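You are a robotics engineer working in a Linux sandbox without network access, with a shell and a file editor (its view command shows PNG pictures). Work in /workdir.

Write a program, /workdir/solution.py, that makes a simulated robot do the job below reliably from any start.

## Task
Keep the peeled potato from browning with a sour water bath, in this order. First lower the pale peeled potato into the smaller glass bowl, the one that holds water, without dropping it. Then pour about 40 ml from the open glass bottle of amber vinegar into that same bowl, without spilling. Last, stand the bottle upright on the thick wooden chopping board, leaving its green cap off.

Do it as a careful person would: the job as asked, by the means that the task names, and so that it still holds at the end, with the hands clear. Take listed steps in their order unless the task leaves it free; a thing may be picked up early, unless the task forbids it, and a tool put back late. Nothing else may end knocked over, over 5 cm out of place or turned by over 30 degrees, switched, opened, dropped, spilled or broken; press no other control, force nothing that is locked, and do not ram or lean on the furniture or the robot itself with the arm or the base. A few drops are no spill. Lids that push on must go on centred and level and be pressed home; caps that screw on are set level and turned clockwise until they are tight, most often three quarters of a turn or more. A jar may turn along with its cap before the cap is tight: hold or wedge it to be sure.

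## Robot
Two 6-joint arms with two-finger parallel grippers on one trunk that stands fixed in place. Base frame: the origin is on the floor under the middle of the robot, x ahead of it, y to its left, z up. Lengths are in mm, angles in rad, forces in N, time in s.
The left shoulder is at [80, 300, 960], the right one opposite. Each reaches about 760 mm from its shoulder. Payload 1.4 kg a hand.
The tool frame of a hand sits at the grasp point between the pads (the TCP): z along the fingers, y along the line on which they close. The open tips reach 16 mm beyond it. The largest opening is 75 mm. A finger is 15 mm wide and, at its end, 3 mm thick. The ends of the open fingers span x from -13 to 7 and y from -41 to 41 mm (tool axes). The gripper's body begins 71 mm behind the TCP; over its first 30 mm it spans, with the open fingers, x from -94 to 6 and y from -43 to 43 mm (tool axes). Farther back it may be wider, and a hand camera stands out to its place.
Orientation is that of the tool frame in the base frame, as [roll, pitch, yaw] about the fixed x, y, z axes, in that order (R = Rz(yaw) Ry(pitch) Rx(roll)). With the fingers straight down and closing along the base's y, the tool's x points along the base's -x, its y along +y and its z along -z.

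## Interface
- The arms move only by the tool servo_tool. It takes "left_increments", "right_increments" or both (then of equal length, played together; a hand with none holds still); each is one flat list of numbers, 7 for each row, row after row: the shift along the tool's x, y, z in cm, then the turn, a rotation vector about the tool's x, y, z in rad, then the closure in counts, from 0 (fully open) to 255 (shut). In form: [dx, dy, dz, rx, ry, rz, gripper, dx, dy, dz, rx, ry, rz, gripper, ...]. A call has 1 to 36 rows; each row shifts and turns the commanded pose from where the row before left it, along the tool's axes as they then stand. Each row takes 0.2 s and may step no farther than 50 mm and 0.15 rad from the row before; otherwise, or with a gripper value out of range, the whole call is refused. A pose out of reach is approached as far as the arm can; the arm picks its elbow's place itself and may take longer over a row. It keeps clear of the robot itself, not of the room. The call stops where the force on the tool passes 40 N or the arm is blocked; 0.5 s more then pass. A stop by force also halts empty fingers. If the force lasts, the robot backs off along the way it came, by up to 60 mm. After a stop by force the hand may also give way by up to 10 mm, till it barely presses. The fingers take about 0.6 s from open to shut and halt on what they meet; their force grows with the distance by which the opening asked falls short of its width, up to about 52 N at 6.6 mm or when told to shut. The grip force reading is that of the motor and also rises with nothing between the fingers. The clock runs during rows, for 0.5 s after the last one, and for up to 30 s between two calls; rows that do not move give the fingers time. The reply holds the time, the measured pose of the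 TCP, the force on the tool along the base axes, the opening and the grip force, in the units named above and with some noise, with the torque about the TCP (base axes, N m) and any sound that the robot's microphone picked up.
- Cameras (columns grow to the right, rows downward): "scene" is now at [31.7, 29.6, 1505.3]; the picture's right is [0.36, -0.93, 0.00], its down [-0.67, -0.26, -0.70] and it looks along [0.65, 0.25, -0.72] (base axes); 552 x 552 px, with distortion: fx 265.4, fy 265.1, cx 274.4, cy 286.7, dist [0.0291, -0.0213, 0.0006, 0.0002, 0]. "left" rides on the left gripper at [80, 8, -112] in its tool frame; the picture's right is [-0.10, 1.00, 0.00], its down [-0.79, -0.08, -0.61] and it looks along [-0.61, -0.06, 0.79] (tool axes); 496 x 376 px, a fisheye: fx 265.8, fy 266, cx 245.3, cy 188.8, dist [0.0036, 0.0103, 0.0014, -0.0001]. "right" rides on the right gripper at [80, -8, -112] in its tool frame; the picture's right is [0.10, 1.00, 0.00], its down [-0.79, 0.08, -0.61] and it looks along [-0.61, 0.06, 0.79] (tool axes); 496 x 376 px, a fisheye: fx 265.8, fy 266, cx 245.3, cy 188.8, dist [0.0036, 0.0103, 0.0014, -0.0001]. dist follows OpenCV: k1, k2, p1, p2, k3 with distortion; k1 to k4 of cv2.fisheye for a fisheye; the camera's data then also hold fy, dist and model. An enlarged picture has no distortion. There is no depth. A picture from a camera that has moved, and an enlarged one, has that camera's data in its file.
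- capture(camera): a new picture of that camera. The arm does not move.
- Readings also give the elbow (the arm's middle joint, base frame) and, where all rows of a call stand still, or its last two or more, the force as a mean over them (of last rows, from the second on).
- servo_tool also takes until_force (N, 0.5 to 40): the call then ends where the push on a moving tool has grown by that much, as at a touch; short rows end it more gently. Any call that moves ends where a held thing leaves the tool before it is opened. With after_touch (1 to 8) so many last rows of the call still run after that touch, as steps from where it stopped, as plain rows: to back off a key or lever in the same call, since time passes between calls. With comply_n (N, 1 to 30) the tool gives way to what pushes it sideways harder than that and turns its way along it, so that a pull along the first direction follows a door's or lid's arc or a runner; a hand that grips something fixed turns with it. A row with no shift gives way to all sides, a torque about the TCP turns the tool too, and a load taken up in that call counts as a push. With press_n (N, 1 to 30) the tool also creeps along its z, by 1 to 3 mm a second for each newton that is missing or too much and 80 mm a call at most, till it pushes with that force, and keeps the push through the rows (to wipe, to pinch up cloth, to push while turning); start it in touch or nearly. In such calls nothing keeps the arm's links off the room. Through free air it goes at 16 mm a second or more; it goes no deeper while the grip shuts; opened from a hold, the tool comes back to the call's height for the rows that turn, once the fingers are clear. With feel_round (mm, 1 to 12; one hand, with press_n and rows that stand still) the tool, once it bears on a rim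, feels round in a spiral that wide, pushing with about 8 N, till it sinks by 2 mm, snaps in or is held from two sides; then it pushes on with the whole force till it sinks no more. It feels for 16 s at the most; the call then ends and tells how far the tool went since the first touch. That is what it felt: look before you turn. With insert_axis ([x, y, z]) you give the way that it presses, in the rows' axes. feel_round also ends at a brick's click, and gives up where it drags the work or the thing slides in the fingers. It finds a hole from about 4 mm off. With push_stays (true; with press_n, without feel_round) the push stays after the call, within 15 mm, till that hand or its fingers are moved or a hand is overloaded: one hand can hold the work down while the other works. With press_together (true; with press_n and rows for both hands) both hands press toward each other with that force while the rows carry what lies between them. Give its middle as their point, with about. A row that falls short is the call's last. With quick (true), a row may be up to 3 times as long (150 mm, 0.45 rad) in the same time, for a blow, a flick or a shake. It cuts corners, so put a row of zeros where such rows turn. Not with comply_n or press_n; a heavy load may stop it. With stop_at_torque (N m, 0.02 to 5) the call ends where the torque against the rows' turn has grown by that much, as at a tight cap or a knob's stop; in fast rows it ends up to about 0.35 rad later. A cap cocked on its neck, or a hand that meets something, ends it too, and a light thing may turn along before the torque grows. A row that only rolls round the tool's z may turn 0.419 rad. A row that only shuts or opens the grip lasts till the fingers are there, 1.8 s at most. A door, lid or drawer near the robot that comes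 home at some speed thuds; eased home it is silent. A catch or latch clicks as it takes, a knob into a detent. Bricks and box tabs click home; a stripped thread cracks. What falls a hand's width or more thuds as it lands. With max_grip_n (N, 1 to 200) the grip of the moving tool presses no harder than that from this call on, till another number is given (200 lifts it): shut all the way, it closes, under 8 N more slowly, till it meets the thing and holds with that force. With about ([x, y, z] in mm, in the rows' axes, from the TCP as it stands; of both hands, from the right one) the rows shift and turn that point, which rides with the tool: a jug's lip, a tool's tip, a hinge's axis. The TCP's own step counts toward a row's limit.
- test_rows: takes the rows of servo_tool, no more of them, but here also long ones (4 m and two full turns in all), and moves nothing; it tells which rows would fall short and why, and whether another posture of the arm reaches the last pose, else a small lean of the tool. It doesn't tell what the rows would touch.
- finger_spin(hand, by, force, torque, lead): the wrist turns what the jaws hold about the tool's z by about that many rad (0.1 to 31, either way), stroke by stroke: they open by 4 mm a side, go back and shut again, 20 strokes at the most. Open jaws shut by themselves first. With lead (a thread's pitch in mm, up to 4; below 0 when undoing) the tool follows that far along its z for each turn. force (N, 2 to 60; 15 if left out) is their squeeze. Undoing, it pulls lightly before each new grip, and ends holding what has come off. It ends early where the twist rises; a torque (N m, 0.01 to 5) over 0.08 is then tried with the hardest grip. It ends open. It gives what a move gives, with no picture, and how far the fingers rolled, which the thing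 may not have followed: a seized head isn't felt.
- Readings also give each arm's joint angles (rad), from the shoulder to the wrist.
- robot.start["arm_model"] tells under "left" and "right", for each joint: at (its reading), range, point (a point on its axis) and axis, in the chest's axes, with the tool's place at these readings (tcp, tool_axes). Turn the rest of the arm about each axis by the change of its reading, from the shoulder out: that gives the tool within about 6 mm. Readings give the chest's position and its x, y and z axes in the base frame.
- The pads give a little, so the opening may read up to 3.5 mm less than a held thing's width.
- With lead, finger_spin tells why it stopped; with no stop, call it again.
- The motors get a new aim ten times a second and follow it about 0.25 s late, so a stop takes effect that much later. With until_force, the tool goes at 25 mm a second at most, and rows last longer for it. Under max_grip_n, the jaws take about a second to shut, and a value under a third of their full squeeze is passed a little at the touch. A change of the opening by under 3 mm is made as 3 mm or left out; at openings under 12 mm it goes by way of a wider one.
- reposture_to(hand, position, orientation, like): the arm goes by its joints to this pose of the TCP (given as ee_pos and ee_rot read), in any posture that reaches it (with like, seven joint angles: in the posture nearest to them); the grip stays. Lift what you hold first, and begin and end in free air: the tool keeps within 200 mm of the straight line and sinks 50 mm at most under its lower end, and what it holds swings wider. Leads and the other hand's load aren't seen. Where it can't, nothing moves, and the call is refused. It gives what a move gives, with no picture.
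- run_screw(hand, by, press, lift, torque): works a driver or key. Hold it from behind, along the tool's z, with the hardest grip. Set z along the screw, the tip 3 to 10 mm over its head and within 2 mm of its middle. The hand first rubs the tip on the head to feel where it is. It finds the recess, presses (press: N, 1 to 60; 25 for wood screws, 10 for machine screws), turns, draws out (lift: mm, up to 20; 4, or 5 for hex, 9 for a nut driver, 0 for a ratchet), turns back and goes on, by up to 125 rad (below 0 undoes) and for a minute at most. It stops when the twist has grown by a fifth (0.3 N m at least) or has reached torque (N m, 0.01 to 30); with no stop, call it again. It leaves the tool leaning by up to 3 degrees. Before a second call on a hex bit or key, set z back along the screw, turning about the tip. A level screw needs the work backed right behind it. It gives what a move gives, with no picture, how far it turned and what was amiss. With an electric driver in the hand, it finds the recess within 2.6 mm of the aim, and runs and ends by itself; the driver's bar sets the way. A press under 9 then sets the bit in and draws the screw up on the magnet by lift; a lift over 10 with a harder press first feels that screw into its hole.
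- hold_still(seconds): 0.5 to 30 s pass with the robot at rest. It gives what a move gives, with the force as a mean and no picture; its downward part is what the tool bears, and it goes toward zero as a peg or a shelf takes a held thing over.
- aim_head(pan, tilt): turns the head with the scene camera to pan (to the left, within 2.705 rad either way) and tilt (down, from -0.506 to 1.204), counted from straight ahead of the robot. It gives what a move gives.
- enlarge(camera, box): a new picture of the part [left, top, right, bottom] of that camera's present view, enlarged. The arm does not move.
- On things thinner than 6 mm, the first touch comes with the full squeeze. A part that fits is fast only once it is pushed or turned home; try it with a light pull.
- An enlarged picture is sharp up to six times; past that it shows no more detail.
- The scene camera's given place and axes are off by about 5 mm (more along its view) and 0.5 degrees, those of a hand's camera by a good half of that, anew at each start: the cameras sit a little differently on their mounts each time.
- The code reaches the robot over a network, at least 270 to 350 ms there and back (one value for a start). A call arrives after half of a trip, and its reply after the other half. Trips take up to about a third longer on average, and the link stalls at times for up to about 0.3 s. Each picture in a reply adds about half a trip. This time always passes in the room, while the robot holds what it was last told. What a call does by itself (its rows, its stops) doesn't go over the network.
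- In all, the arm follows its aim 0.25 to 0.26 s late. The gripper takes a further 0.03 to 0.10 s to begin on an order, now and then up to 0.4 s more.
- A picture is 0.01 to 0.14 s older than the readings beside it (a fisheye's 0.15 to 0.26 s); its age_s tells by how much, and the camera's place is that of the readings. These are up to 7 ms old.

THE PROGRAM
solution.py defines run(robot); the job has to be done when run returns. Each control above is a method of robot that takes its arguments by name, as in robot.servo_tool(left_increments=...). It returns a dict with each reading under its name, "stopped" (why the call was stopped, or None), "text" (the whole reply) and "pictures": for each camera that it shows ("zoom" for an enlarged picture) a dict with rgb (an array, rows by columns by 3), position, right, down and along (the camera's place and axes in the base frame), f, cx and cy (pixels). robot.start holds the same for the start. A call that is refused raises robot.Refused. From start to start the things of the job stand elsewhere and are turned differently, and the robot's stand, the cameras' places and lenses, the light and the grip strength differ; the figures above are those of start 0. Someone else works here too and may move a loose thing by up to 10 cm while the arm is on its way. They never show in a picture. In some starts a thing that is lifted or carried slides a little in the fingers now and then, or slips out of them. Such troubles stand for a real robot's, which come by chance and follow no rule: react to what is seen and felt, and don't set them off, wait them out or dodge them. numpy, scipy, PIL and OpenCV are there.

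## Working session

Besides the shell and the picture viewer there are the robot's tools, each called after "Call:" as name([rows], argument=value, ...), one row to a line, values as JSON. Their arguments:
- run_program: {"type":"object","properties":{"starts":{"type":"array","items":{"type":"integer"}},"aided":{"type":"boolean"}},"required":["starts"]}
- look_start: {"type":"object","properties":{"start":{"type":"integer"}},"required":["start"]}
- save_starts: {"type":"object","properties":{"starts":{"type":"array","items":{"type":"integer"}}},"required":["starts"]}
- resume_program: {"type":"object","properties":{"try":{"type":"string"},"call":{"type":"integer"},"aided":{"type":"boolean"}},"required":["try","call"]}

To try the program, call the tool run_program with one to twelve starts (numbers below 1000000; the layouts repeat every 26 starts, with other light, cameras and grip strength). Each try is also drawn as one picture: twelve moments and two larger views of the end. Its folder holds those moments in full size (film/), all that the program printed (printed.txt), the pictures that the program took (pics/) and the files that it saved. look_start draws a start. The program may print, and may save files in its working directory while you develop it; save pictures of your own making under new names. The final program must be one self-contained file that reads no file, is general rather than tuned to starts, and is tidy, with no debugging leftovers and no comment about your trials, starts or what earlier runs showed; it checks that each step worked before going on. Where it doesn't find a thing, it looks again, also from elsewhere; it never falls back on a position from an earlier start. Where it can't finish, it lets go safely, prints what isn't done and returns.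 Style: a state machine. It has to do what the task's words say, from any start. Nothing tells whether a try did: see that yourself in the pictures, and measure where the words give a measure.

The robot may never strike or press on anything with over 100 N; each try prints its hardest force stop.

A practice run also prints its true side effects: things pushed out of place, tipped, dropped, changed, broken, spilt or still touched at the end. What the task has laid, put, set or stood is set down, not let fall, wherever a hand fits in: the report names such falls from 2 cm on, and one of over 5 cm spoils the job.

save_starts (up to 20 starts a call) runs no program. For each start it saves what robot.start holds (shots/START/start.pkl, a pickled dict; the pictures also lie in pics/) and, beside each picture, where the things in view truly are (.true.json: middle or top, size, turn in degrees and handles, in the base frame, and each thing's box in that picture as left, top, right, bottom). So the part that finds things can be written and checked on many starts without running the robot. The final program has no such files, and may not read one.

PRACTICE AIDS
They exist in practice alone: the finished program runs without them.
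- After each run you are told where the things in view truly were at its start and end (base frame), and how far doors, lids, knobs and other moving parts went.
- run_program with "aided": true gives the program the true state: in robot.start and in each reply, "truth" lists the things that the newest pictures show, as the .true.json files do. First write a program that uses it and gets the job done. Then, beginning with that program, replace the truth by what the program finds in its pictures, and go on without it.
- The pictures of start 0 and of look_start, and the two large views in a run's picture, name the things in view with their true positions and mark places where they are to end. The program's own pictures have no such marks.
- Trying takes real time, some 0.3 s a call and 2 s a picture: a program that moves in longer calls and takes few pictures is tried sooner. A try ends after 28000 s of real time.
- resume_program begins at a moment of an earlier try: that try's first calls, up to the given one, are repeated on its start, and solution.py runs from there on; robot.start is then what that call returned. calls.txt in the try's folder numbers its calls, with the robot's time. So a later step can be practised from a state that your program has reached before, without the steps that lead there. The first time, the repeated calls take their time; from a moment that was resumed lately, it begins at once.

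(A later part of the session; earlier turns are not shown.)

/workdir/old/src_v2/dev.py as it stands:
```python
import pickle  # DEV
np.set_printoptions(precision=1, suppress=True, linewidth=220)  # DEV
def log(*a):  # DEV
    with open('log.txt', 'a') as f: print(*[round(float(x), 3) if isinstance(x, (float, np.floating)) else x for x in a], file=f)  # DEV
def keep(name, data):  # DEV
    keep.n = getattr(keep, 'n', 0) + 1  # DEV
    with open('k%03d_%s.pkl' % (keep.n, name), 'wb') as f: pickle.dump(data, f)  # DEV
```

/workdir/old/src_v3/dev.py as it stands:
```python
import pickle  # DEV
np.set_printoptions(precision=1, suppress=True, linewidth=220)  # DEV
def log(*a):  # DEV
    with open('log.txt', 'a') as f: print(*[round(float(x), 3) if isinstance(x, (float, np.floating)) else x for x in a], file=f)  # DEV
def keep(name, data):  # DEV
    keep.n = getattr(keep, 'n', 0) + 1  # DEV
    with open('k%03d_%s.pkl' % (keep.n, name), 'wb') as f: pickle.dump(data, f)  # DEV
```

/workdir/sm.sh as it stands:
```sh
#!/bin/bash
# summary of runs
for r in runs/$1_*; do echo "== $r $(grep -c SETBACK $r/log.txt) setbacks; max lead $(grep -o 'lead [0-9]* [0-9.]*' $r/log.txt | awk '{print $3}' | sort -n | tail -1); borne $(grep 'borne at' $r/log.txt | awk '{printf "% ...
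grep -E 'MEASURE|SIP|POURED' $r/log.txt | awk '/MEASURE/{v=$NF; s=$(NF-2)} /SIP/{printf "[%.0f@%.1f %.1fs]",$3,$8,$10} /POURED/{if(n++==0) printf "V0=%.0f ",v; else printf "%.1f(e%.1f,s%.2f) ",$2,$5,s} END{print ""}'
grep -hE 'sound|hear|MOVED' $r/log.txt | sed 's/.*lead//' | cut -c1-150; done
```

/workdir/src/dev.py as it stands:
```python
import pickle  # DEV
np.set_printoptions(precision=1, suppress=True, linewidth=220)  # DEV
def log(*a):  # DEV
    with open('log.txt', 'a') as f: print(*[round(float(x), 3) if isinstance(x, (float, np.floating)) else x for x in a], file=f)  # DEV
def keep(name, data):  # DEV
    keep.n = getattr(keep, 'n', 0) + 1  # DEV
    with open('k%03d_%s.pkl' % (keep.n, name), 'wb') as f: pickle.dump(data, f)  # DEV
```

Call:
run_program(starts=[130,132,134,137,144,145,147,150,152,153,154,155])

```text
start 130: the program ran to its end; ended at 251 s after 108 calls; force stops 0; side effects: none; picture: runs/037_start130/film.png
truly, at the start (base frame, mm): peeled potato middle [513.0, 108.0, 983.0], turned 173.0 degrees; glass water bowl middle [540.0, 268.0, 1003.0], turned 90.0 degrees; vinegar bottle middle [475.0, -62.0, 1038.0], turned 127.0 degrees; chopping board middle [540.0, 278.0, 940.0], turned 90.0 degrees; saucepan lid middle [442.0, -602.0, 1035.0], turned -70.0 degrees; saucepan middle [470.0, -680.0, 969.0], turned -70.0 degrees; potato middle [552.0, 605.0, 1008.0], turned -175.0 degrees; potato middle [525.0, 657.0, 997.0], turned 33.0 degrees
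truly, at the end (base frame, mm): glass water bowl middle [540.0, 268.0, 1003.0], turned 90.0 degrees; vinegar bottle middle [409.0, 414.0, 1076.0], turned 174.0 degrees; chopping board middle [540.0, 278.0, 940.0], turned 90.0 degrees; saucepan lid middle [442.0, -602.0, 1035.0], turned -70.0 degrees; saucepan middle [470.0, -680.0, 969.0], turned -70.0 degrees; potato middle [552.0, 605.0, 1008.0], turned -175.0 degrees; potato middle [525.0, 657.0, 997.0], turned 33.0 degrees; potato middle [527.0, 720.0, 976.0], turned 84.0 degrees; potato middle [625.0, 616.0, 992.0], turned 46.0 degrees; large glass bowl middle [592.0, 684.0, 979.0], turned 90.0 degrees; woven placemat middle [559.0, 714.0, 921.0], its own corners [[799.0, 519.0, 921.0], [799.0, 909.0, 921.0], [319.0, 909.0, 921.0], [319.0, 519.0, 921.0]], 100% lying open; potato middle [603.0, 706.0, 1003.0], turned -178.0 degrees; potato middle [572.0, 773.0, 1022.0], turned -175.0 degrees; potato middle [598.0, 756.0, 976.0], turned -172.0 degrees; potato middle [639.0, 689.0, 954.0], turned 95.0 degrees
Done (37 ml poured).

start 132: the program ran to its end; ended at 280 s after 113 calls; force stops 0; side effects: none; picture: runs/037_start132/film.png
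truly, at the start (base frame, mm): peeled potato middle [572.0, 62.0, 983.0], turned 0.0 degrees; glass water bowl middle [590.0, 218.0, 1003.0], turned 90.0 degrees; vinegar bottle middle [526.0, -140.0, 1038.0], turned -116.0 degrees; chopping board middle [590.0, 228.0, 940.0], turned 90.0 degrees; woven placemat middle [609.0, -202.0, 921.0], its own corners [[849.0, -398.0, 921.0], [849.0, -7.0, 921.0], [369.0, -8.0, 921.0], [372.0, -396.0, 921.0]], 100% lying open; lid middle [650.0, -180.0, 929.0], turned 90.0 degrees; potato middle [575.0, 607.0, 997.0], turned 33.0 degrees; potato middle [602.0, 555.0, 1008.0], turned -175.0 degrees; potato middle [577.0, 670.0, 976.0], turned 84.0 degrees; saucepan lid middle [492.0, -652.0, 1035.0], turned -70.0 degrees; saucepan middle [520.0, -730.0, 969.0], turned -70.0 degrees; woven placemat middle [609.0, 664.0, 921.0], its own corners [[849.0, 469.0, 921.0], [849.0, 859.0, 921.0], [369.0, 859.0, 921.0], [369.0, 469.0, 921.0]], 100% lying open; large glass bowl middle [642.0, 634.0, 979.0], turned 90.0 degrees
truly, at the end (base frame, mm): glass water bowl middle [590.0, 218.0, 1003.0], turned 90.0 degrees; vinegar bottle middle [439.0, 363.0, 1076.0], turned -69.0 degrees; chopping board middle [591.0, 228.0, 940.0], turned 90.0 degrees; saucepan lid middle [492.0, -652.0, 1035.0], turned -70.0 degrees; saucepan middle [520.0, -730.0, 969.0], turned -70.0 degrees; potato middle [575.0, 607.0, 997.0], turned 33.0 degrees; potato middle [602.0, 555.0, 1008.0], turned -175.0 degrees; potato middle [577.0, 670.0, 976.0], turned 84.0 degrees; woven placemat middle [609.0, 664.0, 921.0], its own corners [[849.0, 469.0, 921.0], [849.0, 859.0, 921.0], [369.0, 859.0, 921.0], [369.0, 469.0, 921.0]], 100% lying open; large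 glass bowl middle [642.0, 634.0, 979.0], turned 90.0 degrees; potato middle [675.0, 566.0, 992.0], turned 46.0 degrees; potato middle [653.0, 656.0, 1003.0], turned -178.0 degrees; potato middle [622.0, 723.0, 1022.0], turned -175.0 degrees
Done (41 ml poured).

start 134: the program ran to its end; ended at 303 s after 134 calls; force stops 0; side effects: none; picture: runs/037_start134/film.png
truly, at the start (base frame, mm): peeled potato middle [528.0, 54.0, 983.0], turned 22.0 degrees; glass water bowl middle [590.0, 218.0, 1003.0], turned 90.0 degrees; vinegar bottle middle [734.0, -92.0, 1038.0], turned 39.0 degrees; chopping board middle [590.0, 228.0, 940.0], turned 90.0 degrees; woven placemat middle [609.0, -202.0, 921.0], its own corners [[849.0, -398.0, 921.0], [849.0, -8.0, 921.0], [369.0, -9.0, 921.0], [371.0, -394.0, 921.0]], 100% lying open; lid middle [650.0, -180.0, 929.0], turned 90.0 degrees; potato middle [575.0, 607.0, 997.0], turned 33.0 degrees; potato middle [602.0, 555.0, 1008.0], turned -175.0 degrees; potato middle [577.0, 670.0, 976.0], turned 84.0 degrees; saucepan lid middle [492.0, -652.0, 1035.0], turned -70.0 degrees; saucepan middle [520.0, -730.0, 969.0], turned -70.0 degrees; woven placemat middle [609.0, 664.0, 921.0], its own corners [[849.0, 469.0, 921.0], [849.0, 859.0, 921.0], [369.0, 859.0, 921.0], [369.0, 469.0, 921.0]], 100% lying open; large glass bowl middle [642.0, 634.0, 979.0], turned 90.0 degrees
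truly, at the end (base frame, mm): glass water bowl middle [590.0, 218.0, 1003.0], turned 90.0 degrees; vinegar bottle middle [446.0, 361.0, 1076.0], turned 97.0 degrees; chopping board middle [590.0, 228.0, 940.0], turned 90.0 degrees; saucepan lid middle [492.0, -652.0, 1035.0], turned -70.0 degrees; saucepan middle [520.0, -730.0, 969.0], turned -70.0 degrees; potato middle [575.0, 607.0, 997.0], turned 33.0 degrees; potato middle [602.0, 555.0, 1008.0], turned -175.0 degrees; potato middle [577.0, 670.0, 976.0], turned 84.0 degrees; woven placemat middle [609.0, 664.0, 921.0], its own corners [[849.0, 469.0, 921.0], [849.0, 859.0, 921.0], [369.0, 859.0, 921.0], [369.0, 469.0, 921.0]], 100% lying open; large glass bowl middle [642.0, 634.0, 979.0], turned 90.0 degrees; potato middle [675.0, 566.0, 992.0], turned 46.0 degrees; potato middle [653.0, 656.0, 1003.0], turned -178.0 degrees; potato middle [622.0, 723.0, 1022.0], turned -175.0 degrees; potato middle [648.0, 706.0, 976.0], turned -172.0 degrees
Done (41 ml poured).

start 137: the program ran to its end; ended at 311 s after 127 calls; force stops 0; side effects: none; picture: runs/037_start137/film.png
truly, at the start (base frame, mm): peeled potato middle [434.0, 141.0, 983.0], turned -84.0 degrees; glass water bowl middle [590.0, 218.0, 1003.0], turned 90.0 degrees; vinegar bottle middle [652.0, -89.0, 1038.0], turned -59.0 degrees; chopping board middle [590.0, 228.0, 940.0], turned 90.0 degrees; woven placemat middle [609.0, -202.0, 921.0], its own corners [[849.0, -397.0, 921.0], [849.0, -7.0, 921.0], [369.0, -9.0, 921.0], [371.0, -394.0, 921.0]], 100% lying open; lid middle [649.0, -180.0, 929.0], turned 90.0 degrees; potato middle [575.0, 607.0, 997.0], turned 33.0 degrees; potato middle [602.0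, 555.0, 1008.0], turned -175.0 degrees; potato middle [577.0, 670.0, 976.0], turned 84.0 degrees; saucepan lid middle [492.0, -652.0, 1035.0], turned -70.0 degrees; saucepan middle [520.0, -730.0, 969.0], turned -70.0 degrees; woven placemat middle [609.0, 664.0, 921.0], its own corners [[849.0, 469.0, 921.0], [849.0, 859.0, 921.0], [369.0, 859.0, 921.0], [369.0, 469.0, 921.0]], 100% lying open; large glass bowl middle [642.0, 634.0, 979.0], turned 90.0 degrees
truly, at the end (base frame, mm): glass water bowl middle [590.0, 218.0, 1003.0], turned 90.0 degrees; vinegar bottle middle [455.0, 351.0, 1076.0], turned 2.0 degrees; chopping board middle [591.0, 228.0, 940.0], turned 90.0 degrees; saucepan lid middle [492.0, -652.0, 1035.0], turned -70.0 degrees; saucepan middle [520.0, -730.0, 969.0], turned -70.0 degrees; potato middle [575.0, 607.0, 997.0], turned 33.0 degrees; potato middle [602.0, 555.0, 1008.0], turned -175.0 degrees; potato middle [577.0, 670.0, 976.0], turned 84.0 degrees; woven placemat middle [609.0, 664.0, 921.0], its own corners [[849.0, 469.0, 921.0], [849.0, 859.0, 921.0], [369.0, 859.0, 921.0], [369.0, 469.0, 921.0]], 100% lying open; large glass bowl middle [642.0, 634.0, 979.0], turned 90.0 degrees; potato middle [675.0, 566.0, 992.0], turned 46.0 degrees; potato middle [653.0, 656.0, 1003.0], turned -178.0 degrees; potato middle [622.0, 723.0, 1022.0], turned -175.0 degrees; potato middle [648.0, 706.0, 976.0], turned -172.0 degrees
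Done (40 ml poured).

start 144: the program ran to its end; ended at 255 s after 107 calls; force stops 0; side effects: none; picture: runs/037_start144/film.png
truly, at the start (base frame, mm): peeled potato middle [541.0, 44.0, 983.0], turned 5.0 degrees; glass water bowl middle [590.0, 218.0, 1003.0], turned 90.0 degrees; vinegar bottle middle [516.0, -107.0, 1038.0], turned 20.0 degrees; chopping board middle [590.0, 228.0, 940.0], turned 90.0 degrees; woven placemat middle [610.0, -202.0, 921.0], its own corners [[849.0, -398.0, 921.0], [849.0, -8.0, 921.0], [369.0, -9.0, 921.0], [373.0, -393.0, 921.0]], 100% lying open; lid middle [649.0, -180.0, 929.0], turned 90.0 degrees; potato middle [575.0, 607.0, 997.0], turned 33.0 degrees; potato middle [602.0, 555.0, 1008.0], turned -175.0 degrees; potato middle [577.0, 670.0, 976.0], turned 84.0 degrees; saucepan lid middle [492.0, -652.0, 1035.0], turned -70.0 degrees; saucepan middle [520.0, -730.0, 969.0], turned -70.0 degrees; woven placemat middle [609.0, 664.0, 921.0], its own corners [[849.0, 469.0, 921.0], [849.0, 859.0, 921.0], [369.0, 859.0, 921.0], [369.0, 469.0, 921.0]], 100% lying open; large glass bowl middle [642.0, 634.0, 979.0], turned 90.0 degrees
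truly, at the end (base frame, mm): glass water bowl middle [590.0, 218.0, 1003.0], turned 90.0 degrees; vinegar bottle middle [468.0, 364.0, 1076.0], turned 59.0 degrees; chopping board middle [590.0, 228.0, 940.0], turned 90.0 degrees; saucepan lid middle [492.0, -652.0, 1035.0], turned -70.0 degrees; saucepan middle [520.0, -730.0, 969.0], turned -70.0 degrees; potato middle [575.0, 607.0, 997.0], turned 33.0 degrees; potato middle [602.0, 555.0, 1008.0], turned -175.0 degrees; potato middle [577.0, 670.0, 976.0], turned 84.0 degrees; woven placemat middle [609.0, 664.0, 921.0], its own corners [[849.0, 469.0, 921.0], [849.0, 859.0, 921.0], [369.0, 859.0, 921.0], [369.0, 469.0, 921.0]], 100% lying open; large glass bowl middle [642.0, 634.0, 979.0], turned 90.0 degrees; potato middle [675.0, 566.0, 992.0], turned 46.0 degrees; potato middle [653.0, 656.0, 1003.0], turned -178.0 degrees; potato middle [622.0, 723.0, 1022.0], turned -175.0 degrees; potato middle [648.0, 706.0, 976.0], turned -172.0 degrees
Done (38 ml poured).

start 145: the program ran to its end; ended at 307 s after 131 calls; force stops 0; side effects: none; picture: runs/037_start145/film.png
truly, at the start (base frame, mm): peeled potato middle [527.0, 43.0, 983.0], turned -159.0 degrees; glass water bowl middle [590.0, 218.0, 1003.0], turned 90.0 degrees; vinegar bottle middle [715.0, -46.0, 1038.0], turned -75.0 degrees; chopping board middle [590.0, 228.0, 940.0], turned 90.0 degrees; woven placemat middle [609.0, -202.0, 921.0], its own corners [[849.0, -398.0, 921.0], [849.0, -8.0, 921.0], [369.0, -9.0, 921.0], [373.0, -394.0, 921.0]], 100% lying open; lid middle [650.0, -180.0, 929.0], turned 90.0 degrees; potato middle [575.0, 607.0, 997.0], turned 33.0 degrees; potato middle [602.0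, 555.0, 1008.0], turned -175.0 degrees; potato middle [577.0, 670.0, 976.0], turned 84.0 degrees; saucepan lid middle [492.0, -652.0, 1035.0], turned -70.0 degrees; saucepan middle [520.0, -730.0, 969.0], turned -70.0 degrees; woven placemat middle [609.0, 664.0, 921.0], its own corners [[849.0, 469.0, 921.0], [849.0, 859.0, 921.0], [369.0, 859.0, 921.0], [369.0, 469.0, 921.0]], 100% lying open; large glass bowl middle [642.0, 634.0, 979.0], turned 90.0 degrees
truly, at the end (base frame, mm): glass water bowl middle [590.0, 218.0, 1003.0], turned 90.0 degrees; vinegar bottle middle [448.0, 367.0, 1076.0], turned -20.0 degrees; chopping board middle [590.0, 228.0, 940.0], turned 90.0 degrees; saucepan lid middle [492.0, -652.0, 1035.0], turned -70.0 degrees; saucepan middle [520.0, -730.0, 969.0], turned -70.0 degrees; potato middle [575.0, 607.0, 997.0], turned 33.0 degrees; potato middle [602.0, 555.0, 1008.0], turned -175.0 degrees; potato middle [577.0, 670.0, 976.0], turned 84.0 degrees; woven placemat middle [609.0, 664.0, 921.0], its own corners [[849.0, 469.0, 921.0], [849.0, 859.0, 921.0], [369.0, 859.0, 921.0], [369.0, 469.0, 921.0]], 100% lying open; large glass bowl middle [642.0, 634.0, 979.0], turned 90.0 degrees; potato middle [675.0, 566.0, 992.0], turned 46.0 degrees; potato middle [653.0, 656.0, 1003.0], turned -178.0 degrees; potato middle [622.0, 723.0, 1022.0], turned -175.0 degrees
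Done (37 ml poured).

start 147: the program ran to its end; ended at 313 s after 142 calls; force stops 0; side effects: none; picture: runs/037_start147/film.png
truly, at the start (base frame, mm): peeled potato middle [522.0, 93.0, 983.0], turned -150.0 degrees; glass water bowl middle [540.0, 268.0, 1003.0], turned 90.0 degrees; vinegar bottle middle [697.0, -38.0, 1038.0], turned 73.0 degrees; chopping board middle [540.0, 278.0, 940.0], turned 90.0 degrees; saucepan lid middle [442.0, -602.0, 1035.0], turned -70.0 degrees; saucepan middle [470.0, -680.0, 969.0], turned -70.0 degrees; potato middle [552.0, 605.0, 1008.0], turned -175.0 degrees; potato middle [525.0, 657.0, 997.0], turned 33.0 degrees
truly, at the end (base frame, mm): glass water bowl middle [540.0, 268.0, 1003.0], turned 90.0 degrees; vinegar bottle middle [399.0, 413.0, 1076.0], turned 158.0 degrees; chopping board middle [540.0, 278.0, 940.0], turned 90.0 degrees; saucepan lid middle [442.0, -602.0, 1035.0], turned -70.0 degrees; saucepan middle [470.0, -680.0, 969.0], turned -70.0 degrees; potato middle [552.0, 605.0, 1008.0], turned -175.0 degrees; potato middle [525.0, 657.0, 997.0], turned 33.0 degrees; potato middle [527.0, 720.0, 976.0], turned 84.0 degrees; potato middle [625.0, 616.0, 992.0], turned 46.0 degrees; large glass bowl middle [592.0, 684.0, 979.0], turned 90.0 degrees; woven placemat middle [559.0, 714.0, 921.0], its own corners [[799.0, 519.0, 921.0], [799.0, 909.0, 921.0], [319.0, 909.0, 921.0], [319.0, 519.0, 921.0]], 100% lying open; potato middle [603.0, 706.0, 1003.0], turned -178.0 degrees; potato middle [572.0, 773.0, 1022.0], turned -175.0 degrees; potato middle [598.0, 756.0, 976.0], turned -172.0 degrees; potato middle [639.0, 689.0, 954.0], turned 95.0 degrees
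Setback: no hand reaches the potato
Setback: no hand reaches the potato
Setback: no hand reaches the potato
Done (40 ml poured).

start 150: the program ran to its end; ended at 237 s after 98 calls; force stops 0; side effects: none; picture: runs/037_start150/film.png
truly, at the start (base frame, mm): peeled potato middle [431.0, 114.0, 983.0], turned -115.0 degrees; glass water bowl middle [590.0, 218.0, 1003.0], turned 90.0 degrees; vinegar bottle middle [549.0, -139.0, 1038.0], turned 65.0 degrees; chopping board middle [590.0, 228.0, 940.0], turned 90.0 degrees; woven placemat middle [610.0, -202.0, 921.0], its own corners [[849.0, -398.0, 921.0], [849.0, -7.0, 921.0], [369.0, -9.0, 921.0], [373.0, -393.0, 921.0]], 100% lying open; lid middle [650.0, -180.0, 929.0], turned 90.0 degrees; potato middle [575.0, 607.0, 997.0], turned 33.0 degrees; potato middle [602.0, 555.0, 1008.0], turned -175.0 degrees; potato middle [577.0, 670.0, 976.0], turned 84.0 degrees; saucepan lid middle [492.0, -652.0, 1035.0], turned -70.0 degrees; saucepan middle [520.0, -730.0, 969.0], turned -70.0 degrees; woven placemat middle [609.0, 664.0, 921.0], its own corners [[849.0, 469.0, 921.0], [849.0, 859.0, 921.0], [369.0, 859.0, 921.0], [369.0, 469.0, 921.0]], 100% lying open; large glass bowl middle [642.0, 634.0, 979.0], turned 90.0 degrees
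truly, at the end (base frame, mm): glass water bowl middle [590.0, 218.0, 1003.0], turned 90.0 degrees; vinegar bottle middle [451.0, 366.0, 1076.0], turned 107.0 degrees; chopping board middle [591.0, 228.0, 940.0], turned 90.0 degrees; saucepan lid middle [492.0, -652.0, 1035.0], turned -70.0 degrees; saucepan middle [520.0, -730.0, 969.0], turned -70.0 degrees; potato middle [575.0, 607.0, 997.0], turned 33.0 degrees; potato middle [602.0, 555.0, 1008.0], turned -175.0 degrees; potato middle [577.0, 670.0, 976.0], turned 84.0 degrees; woven placemat middle [609.0, 664.0, 921.0], its own corners [[849.0, 469.0, 921.0], [849.0, 859.0, 921.0], [369.0, 859.0, 921.0], [369.0, 469.0, 921.0]], 100% lying open; large glass bowl middle [642.0, 634.0, 979.0], turned 90.0 degrees; potato middle [675.0, 566.0, 992.0], turned 46.0 degrees; potato middle [653.0, 656.0, 1003.0], turned -178.0 degrees; potato middle [622.0, 723.0, 1022.0], turned -175.0 degrees
Done (53 ml poured).

start 152: the program ran to its end; ended at 224 s after 97 calls; force stops 0; side effects: none; picture: runs/037_start152/film.png
truly, at the start (base frame, mm): peeled potato middle [505.0, 47.0, 983.0], turned 135.0 degrees; glass water bowl middle [540.0, 218.0, 1003.0], turned 90.0 degrees; vinegar bottle middle [507.0, -122.0, 1038.0], turned 106.0 degrees; chopping board middle [540.0, 228.0, 940.0], turned 90.0 degrees; saucepan lid middle [442.0, -652.0, 1035.0], turned -70.0 degrees; saucepan middle [470.0, -730.0, 969.0], turned -70.0 degrees; potato middle [552.0, 555.0, 1008.0], turned -175.0 degrees; potato middle [525.0, 607.0, 997.0], turned 33.0 degrees; potato middle [625.0, 566.0, 992.0], turned 46.0 degrees; woven placemat middle [559.0, -203.0, 921.0], its own corners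 [[799.0, -397.0, 921.0], [799.0, -8.0, 921.0], [319.0, -8.0, 921.0], [319.0, -397.0, 921.0]], 100% lying open; potato middle [527.0, 670.0, 976.0], turned 84.0 degrees; large glass bowl middle [592.0, 634.0, 979.0], turned 90.0 degrees
truly, at the end (base frame, mm): glass water bowl middle [540.0, 218.0, 1003.0], turned 90.0 degrees; vinegar bottle middle [401.0, 366.0, 1076.0], turned 145.0 degrees; chopping board middle [540.0, 228.0, 940.0], turned 90.0 degrees; saucepan lid middle [442.0, -652.0, 1035.0], turned -70.0 degrees; saucepan middle [470.0, -730.0, 969.0], turned -70.0 degrees; potato middle [525.0, 607.0, 997.0], turned 33.0 degrees; potato middle [552.0, 555.0, 1008.0], turned -175.0 degrees; potato middle [527.0, 670.0, 976.0], turned 84.0 degrees; large glass bowl middle [592.0, 634.0, 979.0], turned 90.0 degrees; woven placemat middle [559.0, 664.0, 921.0], its own corners [[799.0, 469.0, 921.0], [799.0, 859.0, 921.0], [319.0, 859.0, 921.0], [319.0, 469.0, 921.0]], 100% lying open; potato middle [625.0, 566.0, 992.0], turned 46.0 degrees; potato middle [603.0, 656.0, 1003.0], turned -178.0 degrees; potato middle [572.0, 723.0, 1022.0], turned -175.0 degrees; potato middle [598.0, 706.0, 976.0], turned -172.0 degrees; potato middle [639.0, 639.0, 954.0], turned 95.0 degrees; woven placemat middle [559.0, -203.0, 921.0], its own corners [[799.0, -397.0, 921.0], [799.0, -8.0, 921.0], [319.0, -8.0, 921.0], [319.0, -397.0, 921.0]], 100% lying open
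Done (37 ml poured).

start 153: the program ran to its end; ended at 231 s after 96 calls; force stops 0; side effects: none; picture: runs/037_start153/film.png
truly, at the start (base frame, mm): peeled potato middle [461.0, 85.0, 983.0], turned 169.0 degrees; glass water bowl middle [540.0, 268.0, 1003.0], turned 90.0 degrees; vinegar bottle middle [584.0, -7.0, 1038.0], turned 82.0 degrees; chopping board middle [540.0, 278.0, 940.0], turned 90.0 degrees; saucepan lid middle [442.0, -602.0, 1035.0], turned -70.0 degrees; saucepan middle [470.0, -680.0, 969.0], turned -70.0 degrees; potato middle [552.0, 605.0, 1008.0], turned -175.0 degrees; potato middle [525.0, 657.0, 997.0], turned 33.0 degrees
truly, at the end (base frame, mm): glass water bowl middle [540.0, 268.0, 1003.0], turned 90.0 degrees; vinegar bottle middle [388.0, 411.0, 1076.0], turned 107.0 degrees; chopping board middle [540.0, 278.0, 940.0], turned 90.0 degrees; saucepan lid middle [442.0, -602.0, 1035.0], turned -70.0 degrees; saucepan middle [470.0, -680.0, 969.0], turned -70.0 degrees; potato middle [552.0, 605.0, 1008.0], turned -175.0 degrees; potato middle [525.0, 657.0, 997.0], turned 33.0 degrees; potato middle [527.0, 720.0, 976.0], turned 84.0 degrees; potato middle [625.0, 616.0, 992.0], turned 46.0 degrees; large glass bowl middle [592.0, 684.0, 979.0], turned 90.0 degrees; woven placemat middle [559.0, 714.0, 921.0], its own corners [[799.0, 519.0, 921.0], [799.0, 909.0, 921.0], [319.0, 909.0, 921.0], [319.0, 519.0, 921.0]], 100% lying open; potato middle [603.0, 706.0, 1003.0], turned -178.0 degrees; potato middle [572.0, 773.0, 1022.0], turned -175.0 degrees; potato middle [598.0, 756.0, 976.0], turned -172.0 degrees; potato middle [639.0, 689.0, 954.0], turned 95.0 degrees
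Done (39 ml poured).

start 154: the program ran to its end; ended at 257 s after 107 calls; force stops 0; side effects: none; picture: runs/037_start154/film.png
truly, at the start (base frame, mm): peeled potato middle [428.0, 116.0, 983.0], turned -163.0 degrees; glass water bowl middle [590.0, 268.0, 1003.0], turned 90.0 degrees; vinegar bottle middle [480.0, -65.0, 1038.0], turned 10.0 degrees; chopping board middle [590.0, 278.0, 940.0], turned 90.0 degrees; woven placemat middle [609.0, -152.0, 921.0], its own corners [[848.0, -348.0, 921.0], [849.0, 42.0, 921.0], [369.0, 42.0, 921.0], [373.0, -337.0, 921.0]], 100% lying open; saucepan lid middle [492.0, -602.0, 1035.0], turned -70.0 degrees; saucepan middle [520.0, -680.0, 969.0], turned -70.0 degrees; lid middle [649.0, -130.0, 929.0], turned 90.0 degrees; potato middle [602.0, 605.0, 1008.0], turned -175.0 degrees; potato middle [575.0, 657.0, 997.0], turned 33.0 degrees; potato middle [577.0, 720.0, 976.0], turned 84.0 degrees
truly, at the end (base frame, mm): glass water bowl middle [590.0, 268.0, 1003.0], turned 90.0 degrees; vinegar bottle middle [452.0, 413.0, 1076.0], turned 63.0 degrees; chopping board middle [590.0, 278.0, 940.0], turned 90.0 degrees; saucepan lid middle [492.0, -602.0, 1035.0], turned -70.0 degrees; saucepan middle [520.0, -680.0, 969.0], turned -70.0 degrees; potato middle [602.0, 605.0, 1008.0], turned -175.0 degrees; potato middle [575.0, 657.0, 997.0], turned 33.0 degrees; potato middle [577.0, 720.0, 976.0], turned 84.0 degrees; large glass bowl middle [642.0, 684.0, 979.0], turned 90.0 degrees; potato middle [675.0, 616.0, 992.0], turned 46.0 degrees; woven placemat middle [609.0, 714.0, 921.0], its own corners [[849.0, 519.0, 921.0], [849.0, 909.0, 921.0], [369.0, 909.0, 921.0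], [369.0, 519.0, 921.0]], 100% lying open
Done (37 ml poured).

start 155: the program ran to its end; ended at 240 s after 102 calls; force stops 0; side effects: none; picture: runs/037_start155/film.png
truly, at the start (base frame, mm): peeled potato middle [535.0, 100.0, 983.0], turned 18.0 degrees; glass water bowl middle [540.0, 268.0, 1003.0], turned 90.0 degrees; vinegar bottle middle [418.0, -44.0, 1038.0], turned 162.0 degrees; chopping board middle [540.0, 278.0, 940.0], turned 90.0 degrees; saucepan lid middle [442.0, -602.0, 1035.0], turned -70.0 degrees; saucepan middle [470.0, -680.0, 969.0], turned -70.0 degrees; potato middle [552.0, 605.0, 1008.0], turned -175.0 degrees; potato middle [525.0, 657.0, 997.0], turned 33.0 degrees
truly, at the end (base frame, mm): glass water bowl middle [540.0, 268.0, 1003.0], turned 90.0 degrees; vinegar bottle middle [402.0, 412.0, 1076.0], turned -151.0 degrees; chopping board middle [540.0, 278.0, 940.0], turned 90.0 degrees; saucepan lid middle [442.0, -602.0, 1035.0], turned -70.0 degrees; saucepan middle [470.0, -680.0, 969.0], turned -70.0 degrees; potato middle [552.0, 605.0, 1008.0], turned -175.0 degrees; potato middle [525.0, 657.0, 997.0], turned 33.0 degrees; potato middle [527.0, 720.0, 976.0], turned 84.0 degrees; potato middle [625.0, 616.0, 992.0], turned 46.0 degrees; large glass bowl middle [592.0, 684.0, 979.0], turned 90.0 degrees; woven placemat middle [559.0, 714.0, 921.0], its own corners [[799.0, 519.0, 921.0], [799.0, 909.0, 921.0], [319.0, 909.0, 921.0], [319.0, 519.0, 921.0]], 100% lying open; potato middle [603.0, 706.0, 1003.0], turned -178.0 degrees; potato middle [572.0, 773.0, 1022.0], turned -175.0 degrees; potato middle [598.0, 756.0, 976.0], turned -172.0 degrees; potato middle [639.0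, 689.0, 954.0], turned 95.0 degrees; woven placemat middle [559.0, -153.0, 921.0], its own corners [[799.0, -347.0, 921.0], [799.0, 42.0, 921.0], [319.0, 42.0, 921.0], [319.0, -347.0, 921.0]], 100% lying open
Done (39 ml poured).
```

```bash
cd /workdir; ./sm.sh 037; grep SETBACK runs/037_*/log.txt
```

```text
== runs/037_start130 0 setbacks; max lead 0.17; borne -0 -0 ; grips 51.5 63.9 
V0=356 [20@78.0 4.8s]-1.6(e2.1,s0.75) [20@80.1 3.4s]-1.9(e0.1,s0.74) [20@81.7 5.2s]-1.6(e-1.4,s0.73) [20@82.8 8.8s]16.0(e-1.4,s0.79) [14@83.8 4.2s]32.2(e-1.2,s0.81) [6@83.6 5.0s]36.7(e-1.2,s0.89) 
== runs/037_start132 0 setbacks; max lead 0.16; borne -2 -6 ; grips 53.0 61.8 
V0=358 [20@78.0 4.4s]-0.3(e2.2,s0.71) [20@79.5 6.5s]1.0(e0.8,s0.73) [20@81.1 5.5s]-3.6(e-1.0,s0.78) [20@83.1 2.4s]20.1(e-0.5,s0.81) [12@82.9 4.2s]26.8(e-0.8,s0.80) [8@83.2 2.4s]36.1(e-0.6,s0.72) [4@83.2 2.4s]40.5(e-0.6,s0.71) 
== runs/037_start134 0 setbacks; max lead 0.18; borne -2 -1 -3 ; grips 52.3 62.6 63.6 
V0=358 [20@77.9 5.0s]2.5(e2.6,s0.81) [20@79.4 4.6s]0.8(e0.8,s0.78) [20@81.5 3.4s]4.0(e-0.8,s0.80) [20@83.0 4.0s]23.1(e-0.8,s0.88) [10@82.8 6.3s]31.6(e-0.8,s0.82) [6@82.8 8.8s]31.4(e-1.0,s0.82) [6@83.4 3.4s]34.3(e-1.1,s0.83) [6@83.6 3.4s]40.7(e-1.1,s0.84) 
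== runs/037_start137 0 setbacks; max lead 0.18; borne 1 -3 -4 ; grips 52.3 61.7 63.8 
V0=347 [20@78.4 5.3s]0.0(e2.4,s0.74) [20@79.6 9.0s]1.6(e1.2,s0.74) [20@81.4 4.3s]1.0(e-0.6,s0.73) [20@82.9 8.1s]3.0(e-1.9,s0.73) [20@84.4 5.7s]25.2(e-1.8,s0.82) [9@84.6 3.8s]31.6(e-1.9,s0.83) [6@84.9 3.7s]40.2(e-1.8,s0.83) 
== runs/037_start144 0 setbacks; max lead 0.17; borne -1 -2 ; grips 52.6 63.1 
V0=352 [20@78.2 5.3s]-0.5(e2.3,s0.78) [20@79.7 6.1s]0.5(e0.9,s0.77) [20@81.2 6.1s]-0.4(e-0.8,s0.79) [20@82.9 5.5s]6.4(e-1.6,s0.80) [20@84.2 5.3s]30.2(e-1.5,s0.87) [6@84.1 3.9s]33.3(e-1.6,s0.87) [6@84.8 2.4s]38.2(e-1.7,s0.87) 
== runs/037_start145 0 setbacks; max lead 0.18; borne -1 6 -5 ; grips 51.6 63.2 64.6 
V0=356 [20@77.9 7.6s]-0.2(e2.3,s0.76) [20@79.7 4.9s]2.6(e0.9,s0.75) [20@80.9 7.1s]0.5(e-0.7,s0.75) [20@82.7 4.6s]16.1(e-0.9,s0.81) [14@83.0 8.9s]31.1(e-0.8,s0.81) [6@83.4 2.4s]32.3(e-0.9,s0.81) [6@83.5 2.4s]34.9(e-1.0,s0.82) [5@83.8 2.4s]37.5(e-1.1,s0.82) 
== runs/037_start147 3 setbacks; max lead 0.18; borne -1 0 -3 ; grips 51.3 63.2 63.5 
V0=357 [20@78.0 5.1s]1.9(e2.5,s0.76) [20@79.5 4.6s]-0.6(e0.7,s0.78) [20@81.0 7.6s]-2.8(e-0.9,s0.71) [20@82.7 5.5s]36.1(e-0.1,s0.90) [4@82.3 5.8s]32.3(e-0.2,s0.85) [6@82.5 8.1s]35.8(e-0.3,s0.85) [4@82.9 2.4s]39.8(e-0.3,s0.86) 
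== runs/037_start150 0 setbacks; max lead 0.18; borne 3 -7 ; grips 53.6 63.7 
V0=355 [20@78.4 2.4s]0.6(e2.2,s0.79) [20@80.3 2.4s]1.7(e0.5,s0.80) [20@81.5 5.8s]1.1(e-1.2,s0.79) [20@83.3 4.9s]22.6(e-1.1,s0.85) [10@83.8 2.4s]27.3(e-1.2,s0.85) [8@83.8 9.0s]53.0(e-0.8,s0.90) 
== runs/037_start152 0 setbacks; max lead 0.16; borne 0 -1 ; grips 52.1 63.1 
V0=356 [20@77.9 5.5s]2.0(e2.6,s0.78) [20@79.4 5.4s]2.2(e1.1,s0.77) [20@80.5 8.9s]2.1(e-0.1,s0.78) [20@82.3 5.0s]8.6(e-1.1,s0.77) [19@83.3 5.2s]36.8(e-0.6,s0.86) 
== runs/037_start153 0 setbacks; max lead 0.16; borne 0 -4 ; grips 51.6 63.6 
V0=358 [20@77.6 8.3s]-0.1(e2.5,s0.78) [20@79.5 4.0s]0.1(e0.8,s0.79) [20@81.1 5.8s]11.7(e0.2,s0.83) [17@82.2 4.0s]25.7(e0.1,s0.84) [9@81.9 8.9s]38.6(e0.3,s0.89) 
== runs/037_start154 0 setbacks; max lead 0.17; borne 1 -1 ; grips 51.6 63.2 
V0=358 [20@78.1 3.9s]1.0(e2.2,s0.77) [20@79.7 4.9s]0.7(e0.5,s0.76) [20@81.2 6.6s]1.4(e-0.9,s0.77) [20@83.0 4.3s]22.1(e-0.9,s0.82) [11@83.5 2.4s]27.5(e-1.1,s0.83) [7@83.2 6.4s]35.7(e-1.0,s0.83) [4@82.8 8.9s]37.4(e-0.9,s0.84) 
== runs/037_start155 0 setbacks; max lead 0.17; borne -0 -1 ; grips 52.8 63.3 
V0=353 [20@78.2 4.6s]1.1(e2.5,s0.71) [20@79.4 7.4s]0.7(e0.9,s0.77) [20@81.6 2.4s]3.7(e-0.5,s0.76) [20@82.8 4.6s]12.9(e-1.2,s0.83) [16@83.4 7.7s]31.2(e-1.1,s0.85) [6@83.5 7.3s]39.3(e-1.1,s0.86) 
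runs/037_start147/log.txt:SETBACK no hand reaches the potato
runs/037_start147/log.txt:SETBACK no hand reaches the potato
runs/037_start147/log.txt:SETBACK no hand reaches the potato
```

```bash
cd /workdir && ls && wc -l src/*.py && cat build.sh && cat sm.sh && ./sm.sh 037
```

```text
build.sh
dbg
dv.py
e1.py
e2.py
e3.py
e4.py
e5.py
e6.py
e7.py
ed.py
kin.py
layouts.pkl
levels.pkl
mont.py
old
pics
runs
shots
sips.pkl
sm.sh
solution.py
src
start0
t1.py
t10.py
t11.py
t12.py
t13.py
t14.py
t15.py
t16.py
t17.py
t18.py
t19.py
t2.py
t20.py
t21.py
t22.py
t23.py
t24.py
t25.py
t26.py
t27.py
t28.py
t29.py
t3.py
t30.py
t31.py
t32.py
t33.py
t34.py
t35.py
t35b.py
t36.py
t37.py
t38.py
t39.py
t4.py
t40.py
t41.py
t42.py
t43.py
t44.py
t45.py
t46.py
t47.py
t48.py
t49.py
t5.py
t6.py
t7.py
t8.py
t9.py
tab.py
   272 src/a_base.py
   173 src/c_things.py
   298 src/d_vision.py
     7 src/dev.py
   105 src/e_register.py
   312 src/f_plan.py
   229 src/g_arm.py
    30 src/x1.py
    11 src/x2.py
    14 src/x3.py
    38 src/x4.py
    24 src/x5.py
    20 src/x6.py
     9 src/x7.py
   418 src/y_job.py
    33 src/z_x3.py
    38 src/z_x4.py
    38 src/z_x5.py
  2069 total
#!/bin/bash
cd /workdir; cat src/a_base.py src/dev.py src/[b-h]_*.py src/y_job.py "$@" > solution.py; python3 -m pyflakes solution.py 2>/dev/null | head; python3 -c "import ast;ast.parse(open('solution.py').read())"; wc -l solution.py
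#!/bin/bash
# summary of runs
for r in runs/$1_*; do echo "== $r $(grep -c SETBACK $r/log.txt) setbacks; max lead $(grep -o 'lead [0-9]* [0-9.]*' $r/log.txt | awk '{print $3}' | sort -n | tail -1); borne $(grep 'borne at' $r/log.txt | awk '{printf "%.0f ",$3}'); grips $(grep '^grip' $r/log.txt | awk '{printf "%s ",$2}')"
grep -E 'MEASURE|SIP|POURED' $r/log.txt | awk '/MEASURE/{v=$NF; s=$(NF-2)} /SIP/{printf "[%.0f@%.1f %.1fs]",$3,$8,$10} /POURED/{if(n++==0) printf "V0=%.0f ",v; else printf "%.1f(e%.1f,s%.2f) ",$2,$5,s} END{print ""}'
grep -hE 'sound|hear|MOVED' $r/log.txt | sed 's/.*lead//' | cut -c1-150; done
== runs/037_start130 0 setbacks; max lead 0.17; borne -0 -0 ; grips 51.5 63.9 
V0=356 [20@78.0 4.8s]-1.6(e2.1,s0.75) [20@80.1 3.4s]-1.9(e0.1,s0.74) [20@81.7 5.2s]-1.6(e-1.4,s0.73) [20@82.8 8.8s]16.0(e-1.4,s0.79) [14@83.8 4.2s]32.2(e-1.2,s0.81) [6@83.6 5.0s]36.7(e-1.2,s0.89) 
== runs/037_start132 0 setbacks; max lead 0.16; borne -2 -6 ; grips 53.0 61.8 
V0=358 [20@78.0 4.4s]-0.3(e2.2,s0.71) [20@79.5 6.5s]1.0(e0.8,s0.73) [20@81.1 5.5s]-3.6(e-1.0,s0.78) [20@83.1 2.4s]20.1(e-0.5,s0.81) [12@82.9 4.2s]26.8(e-0.8,s0.80) [8@83.2 2.4s]36.1(e-0.6,s0.72) [4@83.2 2.4s]40.5(e-0.6,s0.71) 
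== runs/037_start134 0 setbacks; max lead 0.18; borne -2 -1 -3 ; grips 52.3 62.6 63.6 
V0=358 [20@77.9 5.0s]2.5(e2.6,s0.81) [20@79.4 4.6s]0.8(e0.8,s0.78) [20@81.5 3.4s]4.0(e-0.8,s0.80) [20@83.0 4.0s]23.1(e-0.8,s0.88) [10@82.8 6.3s]31.6(e-0.8,s0.82) [6@82.8 8.8s]31.4(e-1.0,s0.82) [6@83.4 3.4s]34.3(e-1.1,s0.83) [6@83.6 3.4s]40.7(e-1.1,s0.84) 
== runs/037_start137 0 setbacks; max lead 0.18; borne 1 -3 -4 ; grips 52.3 61.7 63.8 
V0=347 [20@78.4 5.3s]0.0(e2.4,s0.74) [20@79.6 9.0s]1.6(e1.2,s0.74) [20@81.4 4.3s]1.0(e-0.6,s0.73) [20@82.9 8.1s]3.0(e-1.9,s0.73) [20@84.4 5.7s]25.2(e-1.8,s0.82) [9@84.6 3.8s]31.6(e-1.9,s0.83) [6@84.9 3.7s]40.2(e-1.8,s0.83) 
== runs/037_start144 0 setbacks; max lead 0.17; borne -1 -2 ; grips 52.6 63.1 
V0=352 [20@78.2 5.3s]-0.5(e2.3,s0.78) [20@79.7 6.1s]0.5(e0.9,s0.77) [20@81.2 6.1s]-0.4(e-0.8,s0.79) [20@82.9 5.5s]6.4(e-1.6,s0.80) [20@84.2 5.3s]30.2(e-1.5,s0.87) [6@84.1 3.9s]33.3(e-1.6,s0.87) [6@84.8 2.4s]38.2(e-1.7,s0.87) 
== runs/037_start145 0 setbacks; max lead 0.18; borne -1 6 -5 ; grips 51.6 63.2 64.6 
V0=356 [20@77.9 7.6s]-0.2(e2.3,s0.76) [20@79.7 4.9s]2.6(e0.9,s0.75) [20@80.9 7.1s]0.5(e-0.7,s0.75) [20@82.7 4.6s]16.1(e-0.9,s0.81) [14@83.0 8.9s]31.1(e-0.8,s0.81) [6@83.4 2.4s]32.3(e-0.9,s0.81) [6@83.5 2.4s]34.9(e-1.0,s0.82) [5@83.8 2.4s]37.5(e-1.1,s0.82) 
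== runs/037_start147 3 setbacks; max lead 0.18; borne -1 0 -3 ; grips 51.3 63.2 63.5 
V0=357 [20@78.0 5.1s]1.9(e2.5,s0.76) [20@79.5 4.6s]-0.6(e0.7,s0.78) [20@81.0 7.6s]-2.8(e-0.9,s0.71) [20@82.7 5.5s]36.1(e-0.1,s0.90) [4@82.3 5.8s]32.3(e-0.2,s0.85) [6@82.5 8.1s]35.8(e-0.3,s0.85) [4@82.9 2.4s]39.8(e-0.3,s0.86) 
== runs/037_start150 0 setbacks; max lead 0.18; borne 3 -7 ; grips 53.6 63.7 
V0=355 [20@78.4 2.4s]0.6(e2.2,s0.79) [20@80.3 2.4s]1.7(e0.5,s0.80) [20@81.5 5.8s]1.1(e-1.2,s0.79) [20@83.3 4.9s]22.6(e-1.1,s0.85) [10@83.8 2.4s]27.3(e-1.2,s0.85) [8@83.8 9.0s]53.0(e-0.8,s0.90) 
== runs/037_start152 0 setbacks; max lead 0.16; borne 0 -1 ; grips 52.1 63.1 
V0=356 [20@77.9 5.5s]2.0(e2.6,s0.78) [20@79.4 5.4s]2.2(e1.1,s0.77) [20@80.5 8.9s]2.1(e-0.1,s0.78) [20@82.3 5.0s]8.6(e-1.1,s0.77) [19@83.3 5.2s]36.8(e-0.6,s0.86) 
== runs/037_start153 0 setbacks; max lead 0.16; borne 0 -4 ; grips 51.6 63.6 
V0=358 [20@77.6 8.3s]-0.1(e2.5,s0.78) [20@79.5 4.0s]0.1(e0.8,s0.79) [20@81.1 5.8s]11.7(e0.2,s0.83) [17@82.2 4.0s]25.7(e0.1,s0.84) [9@81.9 8.9s]38.6(e0.3,s0.89) 
== runs/037_start154 0 setbacks; max lead 0.17; borne 1 -1 ; grips 51.6 63.2 
V0=358 [20@78.1 3.9s]1.0(e2.2,s0.77) [20@79.7 4.9s]0.7(e0.5,s0.76) [20@81.2 6.6s]1.4(e-0.9,s0.77) [20@83.0 4.3s]22.1(e-0.9,s0.82) [11@83.5 2.4s]27.5(e-1.1,s0.83) [7@83.2 6.4s]35.7(e-1.0,s0.83) [4@82.8 8.9s]37.4(e-0.9,s0.84) 
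== runs/037_start155 0 setbacks; max lead 0.17; borne -0 -1 ; grips 52.8 63.3 
V0=353 [20@78.2 4.6s]1.1(e2.5,s0.71) [20@79.4 7.4s]0.7(e0.9,s0.77) [20@81.6 2.4s]3.7(e-0.5,s0.76) [20@82.8 4.6s]12.9(e-1.2,s0.83) [16@83.4 7.7s]31.2(e-1.1,s0.85) [6@83.5 7.3s]39.3(e-1.1,s0.86) 
```

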